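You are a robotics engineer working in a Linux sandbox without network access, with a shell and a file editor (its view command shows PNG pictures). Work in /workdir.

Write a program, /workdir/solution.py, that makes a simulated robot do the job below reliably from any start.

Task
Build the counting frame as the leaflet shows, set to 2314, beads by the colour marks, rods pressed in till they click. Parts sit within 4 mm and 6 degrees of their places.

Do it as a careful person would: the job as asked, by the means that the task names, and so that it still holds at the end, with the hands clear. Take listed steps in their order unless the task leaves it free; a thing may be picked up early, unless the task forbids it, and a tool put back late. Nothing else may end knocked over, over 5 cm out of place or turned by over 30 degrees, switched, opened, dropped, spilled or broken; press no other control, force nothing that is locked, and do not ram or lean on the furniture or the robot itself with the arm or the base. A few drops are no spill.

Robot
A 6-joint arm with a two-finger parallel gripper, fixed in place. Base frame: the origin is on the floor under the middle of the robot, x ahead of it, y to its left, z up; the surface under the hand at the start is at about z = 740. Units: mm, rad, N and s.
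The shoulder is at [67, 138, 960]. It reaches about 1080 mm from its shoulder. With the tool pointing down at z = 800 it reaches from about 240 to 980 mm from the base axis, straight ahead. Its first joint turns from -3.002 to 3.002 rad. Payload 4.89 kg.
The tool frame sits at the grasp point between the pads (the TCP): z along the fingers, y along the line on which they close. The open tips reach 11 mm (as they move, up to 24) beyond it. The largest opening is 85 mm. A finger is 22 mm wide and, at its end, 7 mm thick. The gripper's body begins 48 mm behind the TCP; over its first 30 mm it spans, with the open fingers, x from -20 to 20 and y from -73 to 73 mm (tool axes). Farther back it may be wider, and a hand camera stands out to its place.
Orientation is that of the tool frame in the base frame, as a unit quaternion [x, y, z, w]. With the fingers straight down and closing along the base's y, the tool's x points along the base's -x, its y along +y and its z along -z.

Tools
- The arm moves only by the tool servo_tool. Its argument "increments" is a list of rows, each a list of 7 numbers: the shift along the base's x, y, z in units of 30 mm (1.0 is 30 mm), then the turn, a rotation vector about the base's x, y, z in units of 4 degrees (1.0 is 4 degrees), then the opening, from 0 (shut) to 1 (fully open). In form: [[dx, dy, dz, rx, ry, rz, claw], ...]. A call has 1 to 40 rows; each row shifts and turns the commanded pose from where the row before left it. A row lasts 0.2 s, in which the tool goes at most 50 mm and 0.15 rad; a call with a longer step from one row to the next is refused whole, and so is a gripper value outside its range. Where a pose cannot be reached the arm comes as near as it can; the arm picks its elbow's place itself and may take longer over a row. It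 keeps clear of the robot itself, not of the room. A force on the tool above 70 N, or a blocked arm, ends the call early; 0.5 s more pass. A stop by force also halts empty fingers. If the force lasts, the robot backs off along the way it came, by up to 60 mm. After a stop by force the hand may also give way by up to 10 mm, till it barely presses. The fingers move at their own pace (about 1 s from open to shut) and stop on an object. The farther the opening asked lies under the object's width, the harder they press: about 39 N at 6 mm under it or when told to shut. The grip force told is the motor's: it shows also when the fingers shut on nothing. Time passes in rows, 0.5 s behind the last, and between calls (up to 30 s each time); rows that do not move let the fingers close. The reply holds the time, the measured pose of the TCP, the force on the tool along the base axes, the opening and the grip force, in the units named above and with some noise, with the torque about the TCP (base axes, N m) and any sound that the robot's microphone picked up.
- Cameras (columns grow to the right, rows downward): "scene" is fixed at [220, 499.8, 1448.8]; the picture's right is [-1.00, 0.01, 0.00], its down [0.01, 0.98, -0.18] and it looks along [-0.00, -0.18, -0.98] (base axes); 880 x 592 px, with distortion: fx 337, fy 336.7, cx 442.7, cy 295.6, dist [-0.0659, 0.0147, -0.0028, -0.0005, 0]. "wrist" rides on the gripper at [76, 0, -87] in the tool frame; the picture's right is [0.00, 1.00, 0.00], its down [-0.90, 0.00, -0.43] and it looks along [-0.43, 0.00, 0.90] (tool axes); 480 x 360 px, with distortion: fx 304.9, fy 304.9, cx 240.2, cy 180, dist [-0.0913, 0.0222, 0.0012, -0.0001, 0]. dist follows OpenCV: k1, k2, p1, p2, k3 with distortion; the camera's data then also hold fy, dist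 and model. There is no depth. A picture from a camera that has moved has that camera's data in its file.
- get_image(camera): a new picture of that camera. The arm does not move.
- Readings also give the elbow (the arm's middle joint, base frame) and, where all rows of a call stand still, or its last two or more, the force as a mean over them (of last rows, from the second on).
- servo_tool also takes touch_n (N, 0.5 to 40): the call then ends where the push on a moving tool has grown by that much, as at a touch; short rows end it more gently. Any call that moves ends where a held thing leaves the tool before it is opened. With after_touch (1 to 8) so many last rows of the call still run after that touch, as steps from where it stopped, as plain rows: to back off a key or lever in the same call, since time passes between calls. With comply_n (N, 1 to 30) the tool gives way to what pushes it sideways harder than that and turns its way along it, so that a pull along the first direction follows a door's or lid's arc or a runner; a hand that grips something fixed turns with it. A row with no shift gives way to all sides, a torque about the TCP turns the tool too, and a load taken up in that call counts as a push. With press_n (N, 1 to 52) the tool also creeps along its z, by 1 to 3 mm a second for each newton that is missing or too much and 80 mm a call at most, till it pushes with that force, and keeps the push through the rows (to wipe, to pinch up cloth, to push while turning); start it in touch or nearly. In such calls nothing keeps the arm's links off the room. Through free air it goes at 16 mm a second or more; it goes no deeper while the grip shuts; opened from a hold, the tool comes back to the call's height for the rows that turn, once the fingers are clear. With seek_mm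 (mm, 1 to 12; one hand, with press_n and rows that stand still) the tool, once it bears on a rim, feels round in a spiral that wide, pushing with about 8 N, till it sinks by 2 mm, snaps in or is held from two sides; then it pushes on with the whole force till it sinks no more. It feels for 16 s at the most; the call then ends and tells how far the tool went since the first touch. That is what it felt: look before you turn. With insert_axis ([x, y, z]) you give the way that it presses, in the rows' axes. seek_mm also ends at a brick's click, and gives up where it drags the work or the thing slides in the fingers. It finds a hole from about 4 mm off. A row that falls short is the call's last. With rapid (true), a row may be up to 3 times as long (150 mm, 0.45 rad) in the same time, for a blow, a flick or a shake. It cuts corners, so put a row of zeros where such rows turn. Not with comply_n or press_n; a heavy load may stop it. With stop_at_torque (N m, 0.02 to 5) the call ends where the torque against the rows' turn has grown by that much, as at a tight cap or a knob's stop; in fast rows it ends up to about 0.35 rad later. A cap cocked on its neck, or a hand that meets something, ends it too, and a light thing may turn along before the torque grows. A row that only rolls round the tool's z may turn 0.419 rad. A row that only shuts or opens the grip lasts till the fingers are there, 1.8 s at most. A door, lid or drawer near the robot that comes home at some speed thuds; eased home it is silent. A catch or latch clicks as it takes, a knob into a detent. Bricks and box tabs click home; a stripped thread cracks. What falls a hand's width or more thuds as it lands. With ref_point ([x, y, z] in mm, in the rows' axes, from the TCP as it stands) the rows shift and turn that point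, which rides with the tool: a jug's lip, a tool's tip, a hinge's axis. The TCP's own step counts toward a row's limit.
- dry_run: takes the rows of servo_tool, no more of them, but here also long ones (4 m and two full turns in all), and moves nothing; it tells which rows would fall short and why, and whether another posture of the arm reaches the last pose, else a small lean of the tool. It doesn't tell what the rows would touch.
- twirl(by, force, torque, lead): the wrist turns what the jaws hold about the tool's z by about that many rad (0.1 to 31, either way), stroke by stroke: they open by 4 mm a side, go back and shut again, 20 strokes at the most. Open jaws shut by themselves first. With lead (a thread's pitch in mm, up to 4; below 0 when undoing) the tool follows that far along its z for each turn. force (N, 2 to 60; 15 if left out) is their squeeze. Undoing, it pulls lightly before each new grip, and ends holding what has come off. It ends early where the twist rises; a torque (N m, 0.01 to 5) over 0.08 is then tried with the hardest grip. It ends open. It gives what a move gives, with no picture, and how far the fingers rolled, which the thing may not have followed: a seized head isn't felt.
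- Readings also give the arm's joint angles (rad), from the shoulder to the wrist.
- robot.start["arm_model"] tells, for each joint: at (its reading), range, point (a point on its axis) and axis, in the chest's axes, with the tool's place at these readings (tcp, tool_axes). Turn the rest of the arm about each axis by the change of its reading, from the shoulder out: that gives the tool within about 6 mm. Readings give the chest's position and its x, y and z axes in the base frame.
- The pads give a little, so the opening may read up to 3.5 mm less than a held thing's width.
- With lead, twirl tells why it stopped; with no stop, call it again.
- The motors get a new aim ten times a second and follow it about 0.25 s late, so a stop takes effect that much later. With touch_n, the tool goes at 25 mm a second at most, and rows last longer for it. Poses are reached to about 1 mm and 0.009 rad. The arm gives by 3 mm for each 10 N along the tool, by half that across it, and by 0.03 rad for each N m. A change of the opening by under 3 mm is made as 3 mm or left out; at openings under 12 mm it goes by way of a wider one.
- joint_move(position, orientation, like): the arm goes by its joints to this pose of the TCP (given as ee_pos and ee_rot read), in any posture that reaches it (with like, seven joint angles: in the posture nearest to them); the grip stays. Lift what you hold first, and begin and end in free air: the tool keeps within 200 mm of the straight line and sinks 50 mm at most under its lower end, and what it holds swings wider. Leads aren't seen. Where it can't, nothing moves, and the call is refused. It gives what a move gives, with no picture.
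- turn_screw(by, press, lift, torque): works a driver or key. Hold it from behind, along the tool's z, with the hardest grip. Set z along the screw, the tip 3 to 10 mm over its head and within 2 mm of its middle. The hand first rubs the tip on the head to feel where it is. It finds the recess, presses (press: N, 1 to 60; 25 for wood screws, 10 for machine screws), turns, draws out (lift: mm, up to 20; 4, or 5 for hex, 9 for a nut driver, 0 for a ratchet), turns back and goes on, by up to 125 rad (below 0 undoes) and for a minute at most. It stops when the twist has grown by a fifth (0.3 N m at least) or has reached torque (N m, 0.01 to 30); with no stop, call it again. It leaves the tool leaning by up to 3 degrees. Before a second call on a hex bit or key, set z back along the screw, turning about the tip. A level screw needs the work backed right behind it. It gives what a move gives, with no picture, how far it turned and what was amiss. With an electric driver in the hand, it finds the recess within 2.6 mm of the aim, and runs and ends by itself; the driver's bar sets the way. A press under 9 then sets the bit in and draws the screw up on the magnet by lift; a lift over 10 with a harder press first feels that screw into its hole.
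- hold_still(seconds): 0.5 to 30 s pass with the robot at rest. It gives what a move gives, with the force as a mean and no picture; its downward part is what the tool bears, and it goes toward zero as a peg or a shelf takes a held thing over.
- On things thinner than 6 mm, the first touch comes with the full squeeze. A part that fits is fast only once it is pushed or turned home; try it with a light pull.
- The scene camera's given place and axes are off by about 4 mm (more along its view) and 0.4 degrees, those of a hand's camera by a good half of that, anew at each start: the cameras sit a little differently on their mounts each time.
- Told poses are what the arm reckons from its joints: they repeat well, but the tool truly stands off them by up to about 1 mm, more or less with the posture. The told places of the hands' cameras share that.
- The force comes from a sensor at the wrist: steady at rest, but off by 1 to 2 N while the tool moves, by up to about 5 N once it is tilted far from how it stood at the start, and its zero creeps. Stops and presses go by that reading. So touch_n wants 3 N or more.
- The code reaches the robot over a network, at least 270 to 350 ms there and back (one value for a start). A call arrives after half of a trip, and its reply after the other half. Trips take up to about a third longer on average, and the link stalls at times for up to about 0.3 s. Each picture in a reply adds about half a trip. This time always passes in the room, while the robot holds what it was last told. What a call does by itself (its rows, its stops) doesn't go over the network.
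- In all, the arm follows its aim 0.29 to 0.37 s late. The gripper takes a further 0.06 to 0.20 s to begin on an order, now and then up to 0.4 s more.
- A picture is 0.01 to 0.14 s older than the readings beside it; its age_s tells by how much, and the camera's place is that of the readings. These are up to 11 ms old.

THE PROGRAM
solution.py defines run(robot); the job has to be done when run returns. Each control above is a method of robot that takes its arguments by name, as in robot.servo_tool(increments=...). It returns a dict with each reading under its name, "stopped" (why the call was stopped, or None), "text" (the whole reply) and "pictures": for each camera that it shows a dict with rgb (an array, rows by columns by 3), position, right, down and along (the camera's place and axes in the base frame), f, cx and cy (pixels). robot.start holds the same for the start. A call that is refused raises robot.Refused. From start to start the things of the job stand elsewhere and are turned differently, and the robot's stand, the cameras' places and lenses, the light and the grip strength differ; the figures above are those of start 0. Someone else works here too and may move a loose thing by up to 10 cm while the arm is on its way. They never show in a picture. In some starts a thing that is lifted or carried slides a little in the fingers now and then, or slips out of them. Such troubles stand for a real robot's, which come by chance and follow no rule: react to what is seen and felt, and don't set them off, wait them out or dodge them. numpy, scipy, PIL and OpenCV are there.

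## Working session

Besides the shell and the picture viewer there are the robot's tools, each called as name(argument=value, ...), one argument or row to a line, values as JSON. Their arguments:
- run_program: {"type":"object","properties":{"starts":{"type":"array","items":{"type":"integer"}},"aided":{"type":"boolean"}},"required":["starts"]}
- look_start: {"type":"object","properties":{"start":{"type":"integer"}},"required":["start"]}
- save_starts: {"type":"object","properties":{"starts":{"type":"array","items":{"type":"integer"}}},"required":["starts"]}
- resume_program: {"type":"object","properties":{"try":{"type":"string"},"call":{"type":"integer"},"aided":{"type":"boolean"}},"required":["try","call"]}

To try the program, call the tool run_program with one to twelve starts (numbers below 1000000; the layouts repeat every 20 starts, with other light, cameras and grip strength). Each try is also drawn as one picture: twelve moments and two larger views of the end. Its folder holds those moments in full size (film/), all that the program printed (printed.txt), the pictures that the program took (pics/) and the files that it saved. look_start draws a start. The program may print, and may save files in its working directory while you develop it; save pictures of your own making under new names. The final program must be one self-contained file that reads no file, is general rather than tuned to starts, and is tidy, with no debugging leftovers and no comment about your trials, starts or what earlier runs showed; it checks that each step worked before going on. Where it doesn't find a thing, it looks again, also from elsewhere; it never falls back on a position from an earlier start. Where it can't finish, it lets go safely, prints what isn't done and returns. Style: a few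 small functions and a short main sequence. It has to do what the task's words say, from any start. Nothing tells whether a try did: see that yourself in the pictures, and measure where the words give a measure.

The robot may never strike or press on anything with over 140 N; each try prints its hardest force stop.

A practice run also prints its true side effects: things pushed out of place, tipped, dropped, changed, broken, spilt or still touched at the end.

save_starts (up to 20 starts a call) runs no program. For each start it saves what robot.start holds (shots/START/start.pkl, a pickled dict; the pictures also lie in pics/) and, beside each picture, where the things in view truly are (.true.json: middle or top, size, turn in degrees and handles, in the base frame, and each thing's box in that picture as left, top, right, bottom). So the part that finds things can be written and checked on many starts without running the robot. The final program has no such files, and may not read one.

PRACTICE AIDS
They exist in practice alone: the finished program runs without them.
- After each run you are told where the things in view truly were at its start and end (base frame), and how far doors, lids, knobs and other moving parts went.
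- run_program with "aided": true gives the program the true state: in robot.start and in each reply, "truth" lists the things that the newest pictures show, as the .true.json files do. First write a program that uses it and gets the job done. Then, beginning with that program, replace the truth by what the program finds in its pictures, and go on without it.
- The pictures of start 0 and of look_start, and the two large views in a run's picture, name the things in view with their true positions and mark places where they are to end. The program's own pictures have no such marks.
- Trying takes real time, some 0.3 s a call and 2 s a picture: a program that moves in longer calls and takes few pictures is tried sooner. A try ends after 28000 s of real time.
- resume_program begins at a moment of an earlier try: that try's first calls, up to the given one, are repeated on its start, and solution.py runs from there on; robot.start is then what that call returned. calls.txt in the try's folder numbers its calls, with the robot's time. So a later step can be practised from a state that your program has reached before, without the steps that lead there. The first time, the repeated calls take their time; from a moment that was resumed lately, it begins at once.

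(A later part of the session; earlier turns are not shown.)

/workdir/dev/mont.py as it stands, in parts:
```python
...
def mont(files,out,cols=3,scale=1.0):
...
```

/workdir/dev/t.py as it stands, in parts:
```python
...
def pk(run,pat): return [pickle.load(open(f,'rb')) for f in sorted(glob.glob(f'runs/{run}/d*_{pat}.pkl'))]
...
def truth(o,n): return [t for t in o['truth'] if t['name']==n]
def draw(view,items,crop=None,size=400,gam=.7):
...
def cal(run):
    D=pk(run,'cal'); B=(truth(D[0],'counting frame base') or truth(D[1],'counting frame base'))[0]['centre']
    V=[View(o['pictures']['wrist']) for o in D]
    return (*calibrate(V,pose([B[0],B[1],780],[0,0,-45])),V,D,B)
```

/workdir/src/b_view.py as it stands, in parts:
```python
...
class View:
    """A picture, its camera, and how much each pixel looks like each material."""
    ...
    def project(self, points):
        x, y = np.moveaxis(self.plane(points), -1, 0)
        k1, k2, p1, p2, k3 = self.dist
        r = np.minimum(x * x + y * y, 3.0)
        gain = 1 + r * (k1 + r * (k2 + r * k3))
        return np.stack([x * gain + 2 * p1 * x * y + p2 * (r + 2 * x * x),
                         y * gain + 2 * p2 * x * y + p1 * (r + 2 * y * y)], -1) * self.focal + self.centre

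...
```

```bash
cd /workdir && ls && cat src/a_head.py && cat src/b_view.py
```

```text
dev
pics
runs
shots
solution.py
src
start0
"""Build the counting frame: four rods, the beads for 2314, then the top bar.

Every part is measured by fitting its outline to the wrist camera's picture: where it lies, and
again in the fingers before it is fitted. Poses are 4 x 4 matrices; units are mm, degrees and N.
"""
import itertools

import cv2
import numpy as np
from scipy.spatial.transform import Rotation

BEADS = {"red": 2, "yellow": 3, "green": 1, "blue": 4}      # thousands, hundreds, tens, ones
HOLES = {"red": -93.0, "yellow": -31.0, "green": 31.0, "blue": 93.0}    # along the base
TABLE_Z, BOARD_HEIGHT, BASE_HEIGHT, HOLDER_HEIGHT = 740.0, 8.0, 32.0, 30.0
MARK_Y = -34.0
ROD_LENGTH, HOLE_DEPTH, BAR_HOLE_DEPTH, BEAD_HEIGHT = 130.0, 20.0, 11.0, 18.0
ROD_TOP = ROD_LENGTH - HOLE_DEPTH                           # above the base's top
UP = np.array([0.0, 0.0, 1.0])

# Shades of each material as log(red / green), log(green / blue) under white light.
SHADES = {
    "grey": [(0.0, 0.0)],
    "wood": [(0.16, 0.30), (0.20, 0.44)],
    "brown": [(0.37, 0.40)],
    "red": [(0.92, 0.05), (0.45, 0.02)],
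    "yellow": [(0.20, 1.10), (0.17, 0.74)],
    "green": [(-0.65, 0.17), (-0.33, 0.08)],
    "blue": [(-0.38, -0.62), (-0.20, -0.33)],
}


class GiveUp(Exception):
    """A step could not be done."""


# ---------------------------------------------------------------- poses and shapes

def unit(vector):
    return vector / np.maximum(np.linalg.norm(vector, axis=-1, keepdims=True), 1e-9)


def pose(position=(0, 0, 0), turn=(0, 0, 0)):
    """A pose from a position and a rotation vector."""
    result = np.eye(4)
    result[:3, :3] = Rotation.from_rotvec(turn, degrees=True).as_matrix()
    result[:3, 3] = position
    return result


def placed(at, position):
    """The same orientation at another position."""
    result = at.copy()
    result[:3, 3] = position
    return result


def raised(at, height):
    return pose(UP * height) @ at


def transform(at, points):
    return np.asarray(points, float) @ at[:3, :3].T + at[:3, 3]


def heading(vector):
    return np.degrees(np.arctan2(vector[1], vector[0]))


def angle(a, b):
    return np.degrees(np.arccos(np.clip(unit(a) @ unit(b), -1, 1)))


def along(position, axis):
    """A pose whose z is the given axis and whose y is level."""
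    return pose(position, UP * heading(axis)) @ pose(turn=(0, angle(axis, UP), 0))


def box(x, y, z):
    return np.array(list(itertools.product(x, y, z)), float)


def rings(*radius_and_height):
    turn = np.linspace(0, 2 * np.pi, 48, endpoint=False)
    return np.array([(r * np.cos(t), r * np.sin(t), z) for r, z in radius_and_height for t in turn])


# A shape is a list of convex point sets, each with the name of what shows inside its outline.
MARKS = [(box((x - 25, x + 25), (MARK_Y - 9, MARK_Y + 9), (0,)), c) for c, x in HOLES.items()]
BASE = MARKS + [(rings((5.3, 0)) + (x, 0, 0), "hole") for x in HOLES.values()]
HOLDER = [(box((-45, 45), (-45, 45), (-HOLDER_HEIGHT, 0)), "brown")]
ROD = [(rings((3.8, -65), (5, -63.8), (5, 63.8), (3.8, 65)), "wood")]
BAR = [(box((-112, 112), (-12, 12), (-9, 9)), "wood")]
BEAD = {c: [(rings((15, -9), (19, -5), (19, 5), (15, 9)), c), (rings((6, 7.5)), "bore")] for c in BEADS}


# ---------------------------------------------------------------- pictures

def white_of(rgb):
    """The colour of the brightest nearly neutral things in a picture."""
    pixels = cv2.blur(rgb, (5, 5)).reshape(-1, 3)[::7] + 1.0
    neutral = pixels[(pixels.max(1) < 1.35 * pixels.min(1)) & (pixels.max(1) < 250)]
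    pixels = neutral if len(neutral) > 100 else pixels
    return np.median(pixels[pixels.sum(1) >= np.percentile(pixels.sum(1), 75)], axis=0)


def sample(image, pixels):
    flat = np.clip(pixels, -9, 9999).astype(np.float32).reshape(pixels.shape[0], -1, 2)
    values = cv2.remap(image, flat, None, cv2.INTER_LINEAR, borderMode=cv2.BORDER_CONSTANT)
    return values.reshape(pixels.shape[:-1] + image.shape[2:])


class View:
    """A picture, its camera, and how much each pixel looks like each material."""

    def __init__(self, picture, cast=None, mount=np.eye(4)):
        axes = np.array([picture["right"], picture["down"], picture["along"]]).T
        self.told = pose(picture["position"], Rotation.from_matrix(axes).as_rotvec(degrees=True))
        self.camera = self.told @ mount
        self.focal = np.array([picture["f"], picture.get("fy", picture["f"])])
        self.centre = np.array([picture["cx"], picture["cy"]])
        self.dist = np.array(picture.get("dist", np.zeros(5)), float)
        white = white_of(picture["rgb"])
        self.cast = white / white[1] if cast is None else cast
        rgb = (picture["rgb"] / (self.cast * white[1])).astype(np.float32)
        self.rgb = cv2.GaussianBlur(rgb, (0, 0), 0.7)
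        log = np.log(cv2.GaussianBlur(rgb, (0, 0), 1.0) + 0.015)
        a, b = log[..., 0] - log[..., 1], log[..., 1] - log[..., 2]
        far = {name: np.min([np.hypot(a - p, b - q) for p, q in shades], axis=0)
               for name, shades in SHADES.items()}
        weight = {name: np.exp(-d / 0.04) for name, d in far.items()}
        total = sum(weight.values()) + 1e-30
        self.like = {name: w / total for name, w in weight.items()}
        self.like["hole"] = -1.5 * log.mean(2)
        self.like["bore"] = -1.2 * np.log(np.ptp(self.rgb, axis=2) + 0.03)
        self.clear = np.zeros(a.shape, np.float32)
        self.clear[3:-3, 3:-3] = 1

    def plane(self, points):
        local = (points - self.camera[:3, 3]) @ self.camera[:3, :3]
        return np.clip(local[..., :2] / np.maximum(local[..., 2:], 1.0), -3, 3)

    def project(self, points):
        x, y = np.moveaxis(self.plane(points), -1, 0)
        k1, k2, p1, p2, k3 = self.dist
        r = np.minimum(x * x + y * y, 3.0)
        gain = 1 + r * (k1 + r * (k2 + r * k3))
        return np.stack([x * gain + 2 * p1 * x * y + p2 * (r + 2 * x * x),
                         y * gain + 2 * p2 * x * y + p1 * (r + 2 * y * y)], -1) * self.focal + self.centre

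    def hide(self, points):
        """Leave out the part of the picture that a convex thing covers."""
        outline = cv2.convexHull(self.project(points).astype(np.int32))
        cv2.fillConvexPoly(self.clear, outline, 0)

    def edges(self, name, pixels, normals, reach):
        """Along each normal: how far out the material ends, and whether such an edge shows."""
        steps = np.arange(-reach - 2.5, reach + 2.6, 0.5)
        line = pixels[:, None] + steps[:, None] * normals[:, None]
        side = normals[:, None, ::-1] * (1, -1)
        rgb, like = (sum(sample(image, line + s * side) for s in (-1, 0, 1)) / 3
                     for image in (self.rgb, self.like[name]))
        change = rgb[:, 2:] - rgb[:, :-2]
        slope = np.linalg.norm(change - 0.6 * change.mean(2, keepdims=True), axis=2)
        drop = np.clip(like[:, :-10] - like[:, 10:], 0, 1)
        score = slope[:, 4:-4] * drop * np.exp(-0.5 * (steps[5:-5] / reach) ** 2)
        rows, best = np.arange(len(pixels)), score.argmax(1)
        window = best[:, None] + 4 + np.arange(-3, 4)
        peak = slope[rows[:, None], window]
        peak = np.maximum(peak - 0.6 * peak.max(1, keepdims=True), 0) + 1e-9
        offset = (steps[1:-1][window] * peak).sum(1) / peak.sum(1)
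        return offset, drop[rows, best] > 0.3


def match(view, shape, at, reach):
    """Pair points of a shape's outline with edges in the picture.

    Gives the points (shape's axes), the edges' pixels, their normals, and which were found."""
    parts = []
    for points, name in shape:
        world = transform(at, points)
        ring = cv2.convexHull(view.plane(world).astype(np.float32), returnPoints=False).ravel()
        ring = np.append(ring, ring[0])
        run = np.append(0, np.cumsum(np.linalg.norm(np.diff(view.plane(world[ring]), axis=0), axis=1)))
        marks = np.linspace(0, run[-1], int(np.clip(run[-1] * view.focal[0] / 2, 16, 400)), endpoint=False)
        own, ahead = (np.stack([np.interp(marks + d, run, c) for c in points[ring].T], 1)
                      for d in (run[-1] * 1e-3, run[-1] * 1.1e-3))
        pixels = view.project(transform(at, own))
        normals = unit(view.project(transform(at, ahead)) - pixels)[:, ::-1] * (1, -1)
        offset, found = view.edges(name, pixels, normals, reach)
        seen = sample(view.clear, pixels) > 0.9
        parts.append([p[seen] for p in (own, pixels + offset[:, None] * normals, normals, found)])
    return [np.concatenate(p) for p in zip(*parts)]


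def misses(view, at, points, pixels, normals):
    return ((view.project(transform(at, points)) - pixels) * normals).sum(1)


def solve(residuals, start, spread, scale):
    """Robust least squares, with each unknown expected within its spread of zero."""
    x, prior = np.array(start, float), 1 / np.square(np.maximum(spread, 1e-4))
    for _ in range(4):
        r = residuals(x)
        slopes = np.array([(residuals(x + 1e-3 * e) - r) / 1e-3 for e in np.eye(len(x))])
        weighted = slopes / (1 + (r / scale) ** 2) ** 2
        x -= np.linalg.solve(weighted @ slopes.T + np.diag(prior), weighted @ r + prior * x)
    return x


def fit(view, shape, guess, spread, reach=8.0):
    """Move a shape onto its edges. Gives its pose and the share of its outline that agrees.

    spread: how far it may lie from the guess, along and about the guess's own axes."""
    x = np.zeros(6)
    for r in (reach, reach, max(reach / 2, 3), 3, 2, 2):
        *pairs, found = match(view, shape, guess @ pose(x[:3], x[3:]), r)
        if found.sum() < 10:
            return guess, 0.0
        pairs = [p[found] for p in pairs]
        x = solve(lambda d: misses(view, guess @ pose(d[:3], d[3:]), *pairs), x, spread, r * 0.7)
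    at = guess @ pose(x[:3], x[3:])
    return at, (np.abs(misses(view, at, *pairs)) < 1.2).sum() / len(found)


def calibrate(views, frame):
    """Find how the wrist camera truly sits on its mount, from views of the resting base."""
    matches = []
    for view in views:
        at, share = fit(view, BASE, frame, (5, 5, 5, 1, 1, 1), 10)
        *pairs, found = match(view, BASE, at, 2)
        if share > 0.5:
            matches.append((view, [p[found] for p in pairs]))
    if len(matches) < 3:
        return None

    def residuals(x):
        for view, _ in matches:
            view.camera = view.told @ pose(x[:3], x[3:6])
        return np.concatenate([misses(v, frame @ pose(x[6:9], x[9:]), *pairs) for v, pairs in matches])

    x = np.zeros(12)
    for scale in (20, 5, 2):
        x = solve(residuals, x, (0.5, 0.5, 0.5, 0.1, 0.1, 0.1, 20, 20, 20, 0, 0, 5), scale)
    return pose(x[:3], x[3:6]), frame @ pose(x[6:9], x[9:]), np.median(np.abs(residuals(x)))
```

```bash
cd /workdir && cat dev/t.py && cat dev/t1.py && cat dev/lib.py && cat dev/e5.py && cat dev/mont.py
```

```text
import sys,glob,pickle; sys.path.insert(0,'dev')
for f in sorted(glob.glob('src/*.py')): exec(compile(open(f).read(),f,'exec'))
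from mont import mont
np.set_printoptions(precision=2,suppress=True,linewidth=220)
def pk(run,pat): return [pickle.load(open(f,'rb')) for f in sorted(glob.glob(f'runs/{run}/d*_{pat}.pkl'))]
def tool(o): return pose(o['ee_pos'],Rotation.from_quat(o['ee_rot']).as_rotvec(degrees=True))
def rv(T): return Rotation.from_matrix(T[:3,:3]).as_rotvec(degrees=True)
def truth(o,n): return [t for t in o['truth'] if t['name']==n]
def draw(view,items,crop=None,size=400,gam=.7):
    im=(255*np.clip(view.rgb/1.2,0,1)**gam).astype(np.uint8)[...,::-1].copy(); im[view.clear<.5]//=2
    x0,y0,k=0,0,1
    if crop is not None:
        cx,cy,w=crop; x0,y0=int(cx-w),int(cy-w); k=size/(2*w); im=cv2.warpAffine(im,np.array([[k,0,-x0*k],[0,k,-y0*k]]),(size,size),flags=cv2.INTER_CUBIC)
    for shape,at in items:
        p,px,n,f=match(view,shape,at,2)
        for q,e,ok in zip(view.project(transform(at,p)),px,f):
            cv2.circle(im,tuple(((q-(x0,y0))*k).round().astype(int).tolist()),1 if k>1 else 0,(255,255,0) if ok and np.linalg.norm(q-e)<1.2 else (255,0,255),-1)
    return im
def cal(run):
    D=pk(run,'cal'); B=(truth(D[0],'counting frame base') or truth(D[1],'counting frame base'))[0]['centre']
    V=[View(o['pictures']['wrist']) for o in D]
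    return (*calibrate(V,pose([B[0],B[1],780],[0,0,-45])),V,D,B)
exec(open('dev/t.py').read())
import time
for s in (0,6,9,10,15,17):
    t=time.time(); m,fr,res,V,D,B=cal(f'007_start{s}')
    print(s,'mount',m[:3,3],rv(m),'in tool',(np.linalg.inv(tool(D[0]))@V[0].camera)[:3,3],'frame',fr[:3,3]-[B[0],B[1],780],rv(fr)[2].round(2),'res',res.round(2),round(time.time()-t,1))
    print('    ',*[ (lambda a,sh:(a[:3,3]-fr[:3,3],round(sh,2)))(*fit(v,BASE,fr,(5,5,5,0,0,2),3)) for v in V])
import numpy as np, cv2
from scipy.spatial.transform import Rotation as Rot
np.set_printoptions(precision=2,suppress=True,linewidth=200)
Z=lambda z:np.array([0,0,z*1.])
def down(yaw, pitch=0.0):
    return Rot.from_euler('z', yaw, degrees=True)*Rot.from_euler('y', -pitch, degrees=True)*Rot.from_quat([0,1,0,0])
SKIP=('clock','ee_pos','ee_rot','force','wrist_torque','width','grip_force','joint angles','elbow','chest position','chest axes',"joints allow a turn about the tool's z of")
class Arm:
    def __init__(s, robot):
        s.r=robot; s.take(robot.start); s.claw=min(1,robot.start['width']/85); s.cp=s.p.copy(); s.cR=s.R
    def take(s,o):
        s.o=o; s.p=np.array(o['ee_pos'],float); s.R=Rot.from_quat(o['ee_rot']); return o
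    def rows(s,p,R,claw,step=30,turn=7):
        d=np.array(p,float)-s.cp; w=(R*s.cR.inv()).as_rotvec(degrees=True)
        n=int(max(1,np.ceil(np.linalg.norm(d)/step),np.ceil(np.linalg.norm(w)/turn)))
        return [[*(d/n/30),*(w/n/4),claw] for _ in range(n)]
    def go(s,p,R=None,claw=None,step=30,still=0,tag='',**k):
        R=s.cR if R is None else R
        if claw is not None: s.claw=claw
        rows=s.rows(p,R,s.claw,step)+[[0]*6+[s.claw]]*still
        while rows:
            o=s.take(s.r.servo_tool(increments=[[float(x) for x in r] for r in rows[:40]],**k)); rows=rows[40:]
            if o['stopped']: break
        s.cp=np.array(p,float); s.cR=R
        if o['stopped'] or 'press_n' in k: s.cp=s.p.copy()
        print(tag,'to',np.array(p),'err',s.p-p,'rot',(s.R*R.inv()).as_rotvec(degrees=True),'F',o['force'],'w',o['width'],o['grip_force'],'t',o['clock'],o['stopped'] or '',*[l for l in o['text'].split('\n') if l.split(':')[0] not in SKIP])
        return o
    def grip(s,mm,tag='grip'):
        return s.go(s.cp,claw=mm/85,still=2,tag=tag)
    def pic(s,c='wrist'): return s.r.get_image(camera=c)
import pickle
class A2(Arm):
    held=None; rel=None; n=0; last={}
    def go(s,p,R=None,claw=None,step=30,still=0,tag='',**k):
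        R=s.cR if R is None else R
        if claw is not None: s.claw=claw
        rows=s.rows(p,R,s.claw,step)+[[0]*6+[s.claw]]*still
        while rows:
            o=s.take(s.r.servo_tool(increments=[[float(x) for x in r] for r in rows[:40]],**k)); rows=rows[40:]
            if o['stopped']: break
        s.cp=s.p.copy(); s.cR=R
        extra=[l for l in o['text'].split('\n') if l.split(':')[0] not in SKIP+('mean force',) and 'as much as was asked' not in l]
        if extra: print('  ',tag,o['clock'],s.p,o['width'],extra)
        if s.held:
            ts=[t for t in o['truth'] if t['name']==s.held]
            if ts:
                want=s.p+s.R.apply(s.rel if s.rel is not None else [0,0,30])
                t=min(ts,key=lambda t:np.linalg.norm(t['centre']-want)); rel=s.R.inv().apply(t['centre']-s.p)
                if s.rel is None or np.linalg.norm(rel-s.rel)>1.7 or abs(t['tilt']-s.tilt)>1:
                    print('   held',s.held,tag,o['clock'],'rel',rel,'tilt',t['tilt'],'yaw',t['yaw'],'w',o['width'],o['grip_force'],'CHANGED' if s.rel is not None else '')
                    s.rel=rel; s.tilt=t['tilt']
        return o
    def snap(s,tag,c='wrist'):
        o={**s.o,**s.r.get_image(camera=c)}; s.n+=1
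        if c=='wrist': pickle.dump(o,open(f'd{s.n:03d}_{tag}.pkl','wb'))
        return o
    def hold(s,name): s.held=name; s.rel=None
def run(robot):
    try: main(robot)
    except Exception:
        import traceback; print(traceback.format_exc()[-400:])
    print(' '*2500)
def main(robot):
    a=A2(robot)
    u=np.array([1,-1,0])/2**.5; v=np.array([1,1,0])/2**.5
    T=robot.start['truth']; flat=lambda c:np.array([c[0],c[1],0.])
    B=flat([t for t in T if t['name']=='top bar'][0]['centre'])+135.3*v
    rods=[flat(t['centre']) for t in T if t['name']=='wooden rod']
    beads=[np.array(t['centre']) for t in T if t['name']=='counting bead']
    def near(o,name,p):
        ts=[t for t in o['truth'] if t['name']==name]
        t=min(ts,key=lambda t:np.linalg.norm(flat(t['centre'])-flat(p)))
        if np.linalg.norm(flat(t['centre'])-flat(p))>3: print('MOVED',name,p,t,o['clock'])
        return t
    for du in (-250,0,250):
        a.go(B+du*u-110*v+Z(1080),down(45),step=45); a.snap('survey')
    a.go(B+Z(950),down(45),step=45); o=a.snap('cal')
    ts=[t for t in o['truth'] if t['name']=='counting frame base']
    if ts: B=flat(ts[0]['centre'])
    for d,z,y,pt in [(0*u,860,45,0),(0*u,870,-45,0),(0*u,870,135,0),(30*v,900,45,-20)]:
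        a.go(B+d+Z(z),down(y,pt)); a.snap('cal')
    for k,rod in enumerate(rods):
        a.go(a.cp*[1,1,0]+Z(1000),down(45),claw=30/85)
        a.go(rod+Z(1000),step=45); o=a.snap('holder')
        rod=flat(near(o,'wooden rod',rod)['centre'])
        a.go(rod+Z(920)); o=a.snap('rodlook'); rod=flat(near(o,'wooden rod',rod)['centre'])
        a.go(rod+Z(862),step=20)
        a.grip(0); a.hold('wooden rod'); a.snap('rodgrip'); a.go(a.cp)
        a.go(rod+Z(1010),step=20,tag='lift'); a.snap('rodlift')
        H=B+(-93+62*k)*u
        a.go(H+Z(1010),tag='carry'); a.go(H-34*v+Z(900),tag='lower'); a.snap('rodmark')
        if a.o['width']<5: print('LOST rod'); a.held=None; a.go(H+Z(1000)); a.snap('lostrod'); continue
        a.go(H+Z(895),tag='over'); a.snap('rodhole'); a.held=None
        a.go(H+Z(860),step=3,touch_n=5,tag='touch'); print('rod',k,'touch at',a.p[2])
        if a.p[2]>880: a.go(a.cp,still=5,press_n=15,seek_mm=5,tag='seek')
        a.go(a.cp,still=6,press_n=16,tag='press')
        a.grip(25)
        a.go(a.cp+Z(90)); o=a.snap('rodin')
    order=sorted(beads,key=lambda b:-(b-B)@u)
    cnt=[0]*4
    for b in order:
        a.go(a.cp*[1,1,0]+Z(950),claw=60/85)
        a.go(flat(b)+Z(950),down(45),step=45); o=a.snap('beadfar'); t=near(o,'counting bead',b); b=np.array(t['centre'])
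        a.go(b+Z(65)); o=a.snap('beadlook'); t=near(o,'counting bead',b); b=np.array(t['centre'])
        px=o['pictures']['wrist']['rgb'][160:200,215:222].reshape(-1,3).mean(0)
        k=3 if px[2]>px[:2].max() else 2 if px[1]>px[0] else 0 if px[0]>1.8*px[1] else 1
        a.go(b+Z(18),step=15,touch_n=8)
        a.grip(0); a.hold('counting bead'); a.go(a.cp); print('bead',k,b,t['tilt'])
        a.go(flat(b)+Z(950),tag='lift'); a.snap('beadlift')
        H=B+(-93+62*k)*u
        a.go(H+Z(950),down(-45),tag='carry'); a.go(H+Z(925),tag='lower'); a.snap('beadover'); a.held=None
        if a.o['width']<5: print('LOST bead'); a.go(H+Z(1000)); a.snap('lostbead'); continue
        a.go(H+Z(max(846,812+18*cnt[k])),step=5,touch_n=4,tag='thread'); print('  thread ended',a.p[2])
        a.grip(50); a.go(a.cp+Z(110)); cnt[k]+=1
    for y in (45,-45):
        a.go(B-60*v+Z(960),down(y)); a.snap('stack')
    b=B-135.3*v
    a.go(b+Z(950),down(45),claw=50/85); o=a.snap('barfar'); t=near(o,'top bar',b); b=flat(t['centre'])
    a.go(b+Z(860)); a.snap('barlook')
    a.go(b+Z(920),down(t['yaw'])); a.snap('barlook2')
    a.go(b+Z(775),step=20,touch_n=8); a.grip(0); a.hold('top bar'); a.go(a.cp)
    a.go(b+Z(950),tag='lift'); a.snap('barlift')
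    a.go(B+Z(950),down(-45),tag='carry'); a.go(B+Z(925),tag='lower'); a.snap('barover'); a.held=None
    a.go(B+Z(890),step=2,touch_n=4,tag='touch'); print('bar touch',a.p[2])
    a.grip(45); a.go(a.cp+Z(60)); a.go(B-60*v+Z(1000),down(45)); a.snap('end'); a.pic('scene')
import sys, cv2, numpy as np
def mont(files,out,cols=3,scale=1.0):
    ims=[cv2.imread(f) if isinstance(f,str) else f for f in files]
    ims=[cv2.resize(i,None,fx=scale,fy=scale,interpolation=cv2.INTER_CUBIC if scale>1 else cv2.INTER_AREA) for i in ims]
    h=max(i.shape[0] for i in ims); w=max(i.shape[1] for i in ims); rows=-(-len(ims)//cols)
    M=np.zeros((rows*h,cols*w,3),np.uint8)
    for k,i in enumerate(ims):
        if isinstance(files[k],str): cv2.putText(i,files[k].split('/')[-1][:3],(2,12),0,0.45,(0,255,255),1)
        M[k//cols*h:k//cols*h+i.shape[0],k%cols*w:k%cols*w+i.shape[1]]=i
    cv2.imwrite(out,M)
if __name__=='__main__':
    mont(sys.argv[4:],sys.argv[1],int(sys.argv[2]),float(sys.argv[3]))
```

```bash
cd /workdir && ls runs/007_start0/*.pkl | xargs -n1 basename | tr '\n' ' '; python3 - <<'E'
exec(open('dev/t.py').read())
o=pk('007_start0','beadlook')[0]
print(o['truth']); print({k:v for k,v in o['pictures']['wrist'].items() if k!='rgb'})
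ims=[pk(f'007_start{s}',t)[k]['pictures']['wrist']['rgb'][...,::-1].copy() for s,t,k in [(0,'survey',0),(0,'survey',1),(0,'survey',2),(0,'beadfar',0),(0,'beadlook',0),(0,'beadover',0),(0,'holder',0),(0,'rodlook',0),(0,'rodmark',0)]]
mont(ims,'pics/m.png',3,1.0)
E
```

```text
d001_survey.pkl d002_survey.pkl d003_survey.pkl d004_cal.pkl d005_cal.pkl d006_cal.pkl d007_cal.pkl d008_cal.pkl d009_holder.pkl d010_rodlook.pkl d011_rodgrip.pkl d012_rodlift.pkl d013_rodmark.pkl d014_rodhole.pkl d015_rodin.pkl d016_holder.pkl d017_rodlook.pkl d018_rodgrip.pkl d019_rodlift.pkl d020_rodmark.pkl d021_rodhole.pkl d022_rodin.pkl d023_holder.pkl d024_rodlook.pkl d025_rodgrip.pkl d026_rodlift.pkl d027_rodmark.pkl d028_rodhole.pkl d029_rodin.pkl d030_holder.pkl d031_rodlook.pkl d032_rodgrip.pkl d033_rodlift.pkl d034_rodmark.pkl d035_rodhole.pkl d036_rodin.pkl d037_beadfar.pkl d038_beadlook.pkl d039_beadlift.pkl d040_beadover.pkl d041_beadfar.pkl d042_beadlook.pkl d043_beadlift.pkl d044_beadover.pkl d045_beadfar.pkl d046_beadlook.pkl d047_beadlift.pkl d048_beadover.pkl d049_beadfar.pkl d050_beadlook.pkl d051_beadlift.pkl d052_beadover.pkl d053_beadfar.pkl d054_beadlook.pkl d055_beadlift.pkl d056_beadover.pkl d057_beadfar.pkl d058_beadlook.pkl d059_beadlift.pkl d060_beadover.pkl d061_beadfar.pkl d062_beadlook.pkl d063_beadlift.pkl d064_beadover.pkl d065_beadfar.pkl d066_beadlook.pkl d067_beadlift.pkl d068_beadover.pkl d069_beadfar.pkl d070_beadlook.pkl d071_beadlift.pkl d072_beadover.pkl d073_beadfar.pkl d074_beadlook.pkl d075_beadlift.pkl d076_beadover.pkl d077_stack.pkl d078_stack.pkl d079_barfar.pkl d080_barlook.pkl d081_barlook2.pkl d082_barlift.pkl d083_barover.pkl d084_end.pkl [{'name': 'counting bead', 'centre': [629.0, 424.0, 757.0], 'size': [38.0, 36.0, 18.0], 'yaw': -45.0, 'tilt':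 0, 'foot_top_z': [748.0, 766.0]}, {'name': 'counting bead', 'centre': [133.0, 628.0, 757.0], 'size': [38.0, 36.0, 18.0], 'yaw': -36.0, 'tilt': 0, 'foot_top_z': [748.0, 766.0]}, {'name': 'counting bead', 'centre': [702.0, 224.0, 749.0], 'size': [38.0, 36.0, 18.0], 'yaw': 92.0, 'tilt': 0, 'foot_top_z': [740.0, 758.0]}, {'name': 'counting bead', 'centre': [212.0, 665.0, 757.0], 'size': [38.0, 36.0, 18.0], 'yaw': -45.0, 'tilt': 0, 'foot_top_z': [748.0, 766.0]}, {'name': 'counting bead', 'centre': [484.0, 287.0, 757.0], 'size': [38.0, 36.0, 18.0], 'yaw': -45.0, 'tilt': 0, 'foot_top_z': [748.0, 766.0]}, {'name': 'counting bead', 'centre': [776.0, 301.0, 749.0], 'size': [38.0, 36.0, 18.0], 'yaw': 80.0, 'tilt': 0, 'foot_top_z': [740.0, 758.0]}, {'name': 'counting bead', 'centre': [260.0, 603.0, 757.0], 'size': [38.0, 36.0, 18.0], 'yaw': -45.0, 'tilt': 0, 'foot_top_z': [748.0, 766.0]}, {'name': 'counting bead', 'centre': [593.0, 225.0, 757.0], 'size': [38.0, 36.0, 18.0], 'yaw': -153.0, 'tilt': 0, 'foot_top_z': [748.0, 766.0]}, {'name': 'counting bead', 'centre': [211.0, 543.0, 757.0], 'size': [38.0, 36.0, 18.0], 'yaw': -45.0, 'tilt': 0, 'foot_top_z': [748.0, 766.0]}, {'name': 'counting bead', 'centre': [559.0, 354.0, 757.0], 'size': [38.0, 36.0, 18.0], 'yaw': -45.0, 'tilt': 0, 'foot_top_z': [748.0, 766.0]}, {'name': 'top bar', 'centre': [354.0, 424.0, 757.0], 'size': [224.0, 24.0, 18.0], 'yaw': -42.0, 'tilt': 0, 'foot_top_z': [748.0, 766.0]}, {'name': 'wooden rod', 'centre': [383.0, 586.0, 825.0], 'size': [10.0, 10.0, 130.0], 'yaw': -135.0, 'tilt': 0, 'foot_top_z': [760.0, 890.0]}, {'name': 'wooden rod', 'centre': [427.0, 542.0, 825.0], 'size': [10.0, 10.0, 130.0], 'yaw': -135.0, 'tilt': 0, 'foot_top_z': [760.0, 890.0]}, {'name': 'wooden rod', 'centre': [471.0, 498.0, 825.0], 'size':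 [10.0, 10.0, 130.0], 'yaw': -135.0, 'tilt': 0, 'foot_top_z': [760.0, 890.0]}, {'name': 'wooden rod', 'centre': [515.0, 454.0, 825.0], 'size': [10.0, 10.0, 130.0], 'yaw': -135.0, 'tilt': 0, 'foot_top_z': [760.0, 890.0]}, {'name': 'leaflet', 'centre': [894.0, 514.0, 873.0], 'size': [420.0, 193.0, 265.0], 'yaw': -37.0, 'tilt': 0, 'foot_top_z': [740.0, 1005.0]}]
{'position': array([649.6, 172.2, 902. ]), 'right': array([-0.71,  0.71,  0.  ]), 'down': array([0.64, 0.64, 0.42]), 'along': array([ 0.3 ,  0.3 , -0.91]), 'f': 304.9, 'cx': 240.2, 'cy': 180.0, 'fy': 304.9, 'dist': array([-0.09,  0.02,  0.  , -0.  ,  0.  ]), 'model': 'radial', 'age_s': 0.121}
```

View /workdir/pics/m.png

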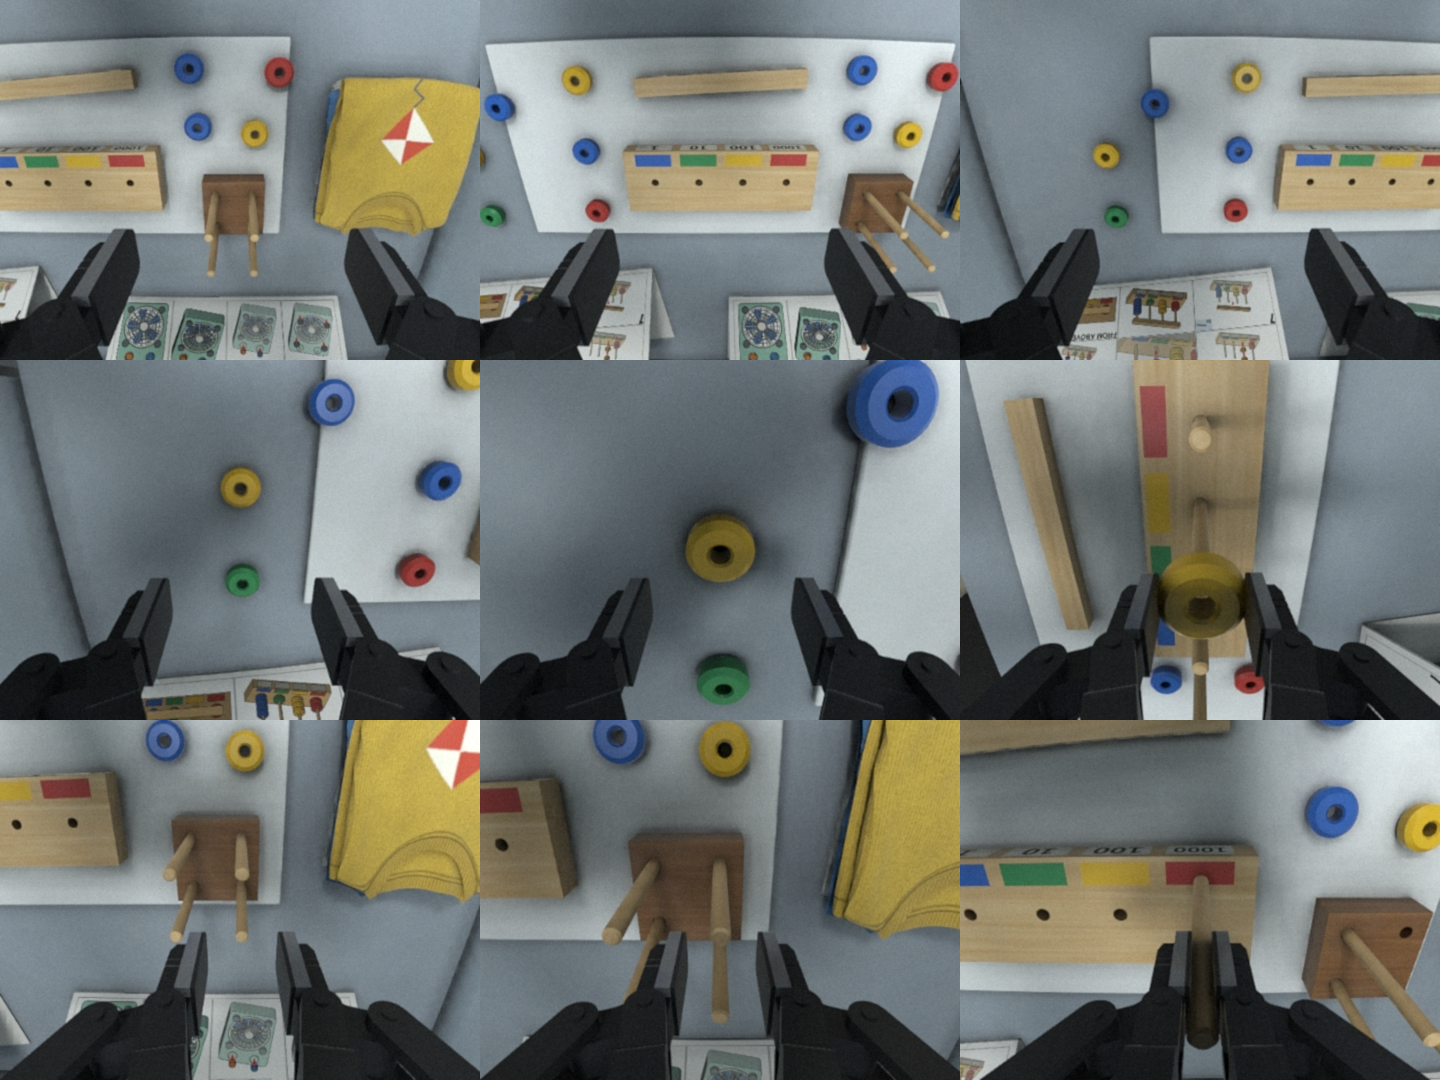

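```bash
cd /workdir && cat > dev/t2.py <<'E'
exec(open('dev/t.py').read())
ims=[]
for s,ks in ((0,(0,2,7)),(6,(0,4,7)),(9,(1,4,7)),(10,(0,3,6)),(15,(1,3,8)),(17,(1,4,7))):
    m,fr,res,V,D,B=cal(f'007_start{s}')
    L=pk(f'007_start{s}','beadlook')
    for k in ks:
        o=L[k]; v=View(o['pictures']['wrist'],V[0].cast,m)
        t=min(truth(o,'counting bead'),key=lambda t:np.linalg.norm(np.array(t['centre'])-o['ee_pos']))
        c=v.project(np.array(t['centre']))
        ims.append(draw(v,[],(c[0],c[1],48),260)); cv2.putText(ims[-1],f"{s} {t['tilt']}",(2,14),0,.5,(0,255,255))
mont(ims,'pics/m.png',6,1)
E
python3 dev/t2.py
```

```text
(no output)
```

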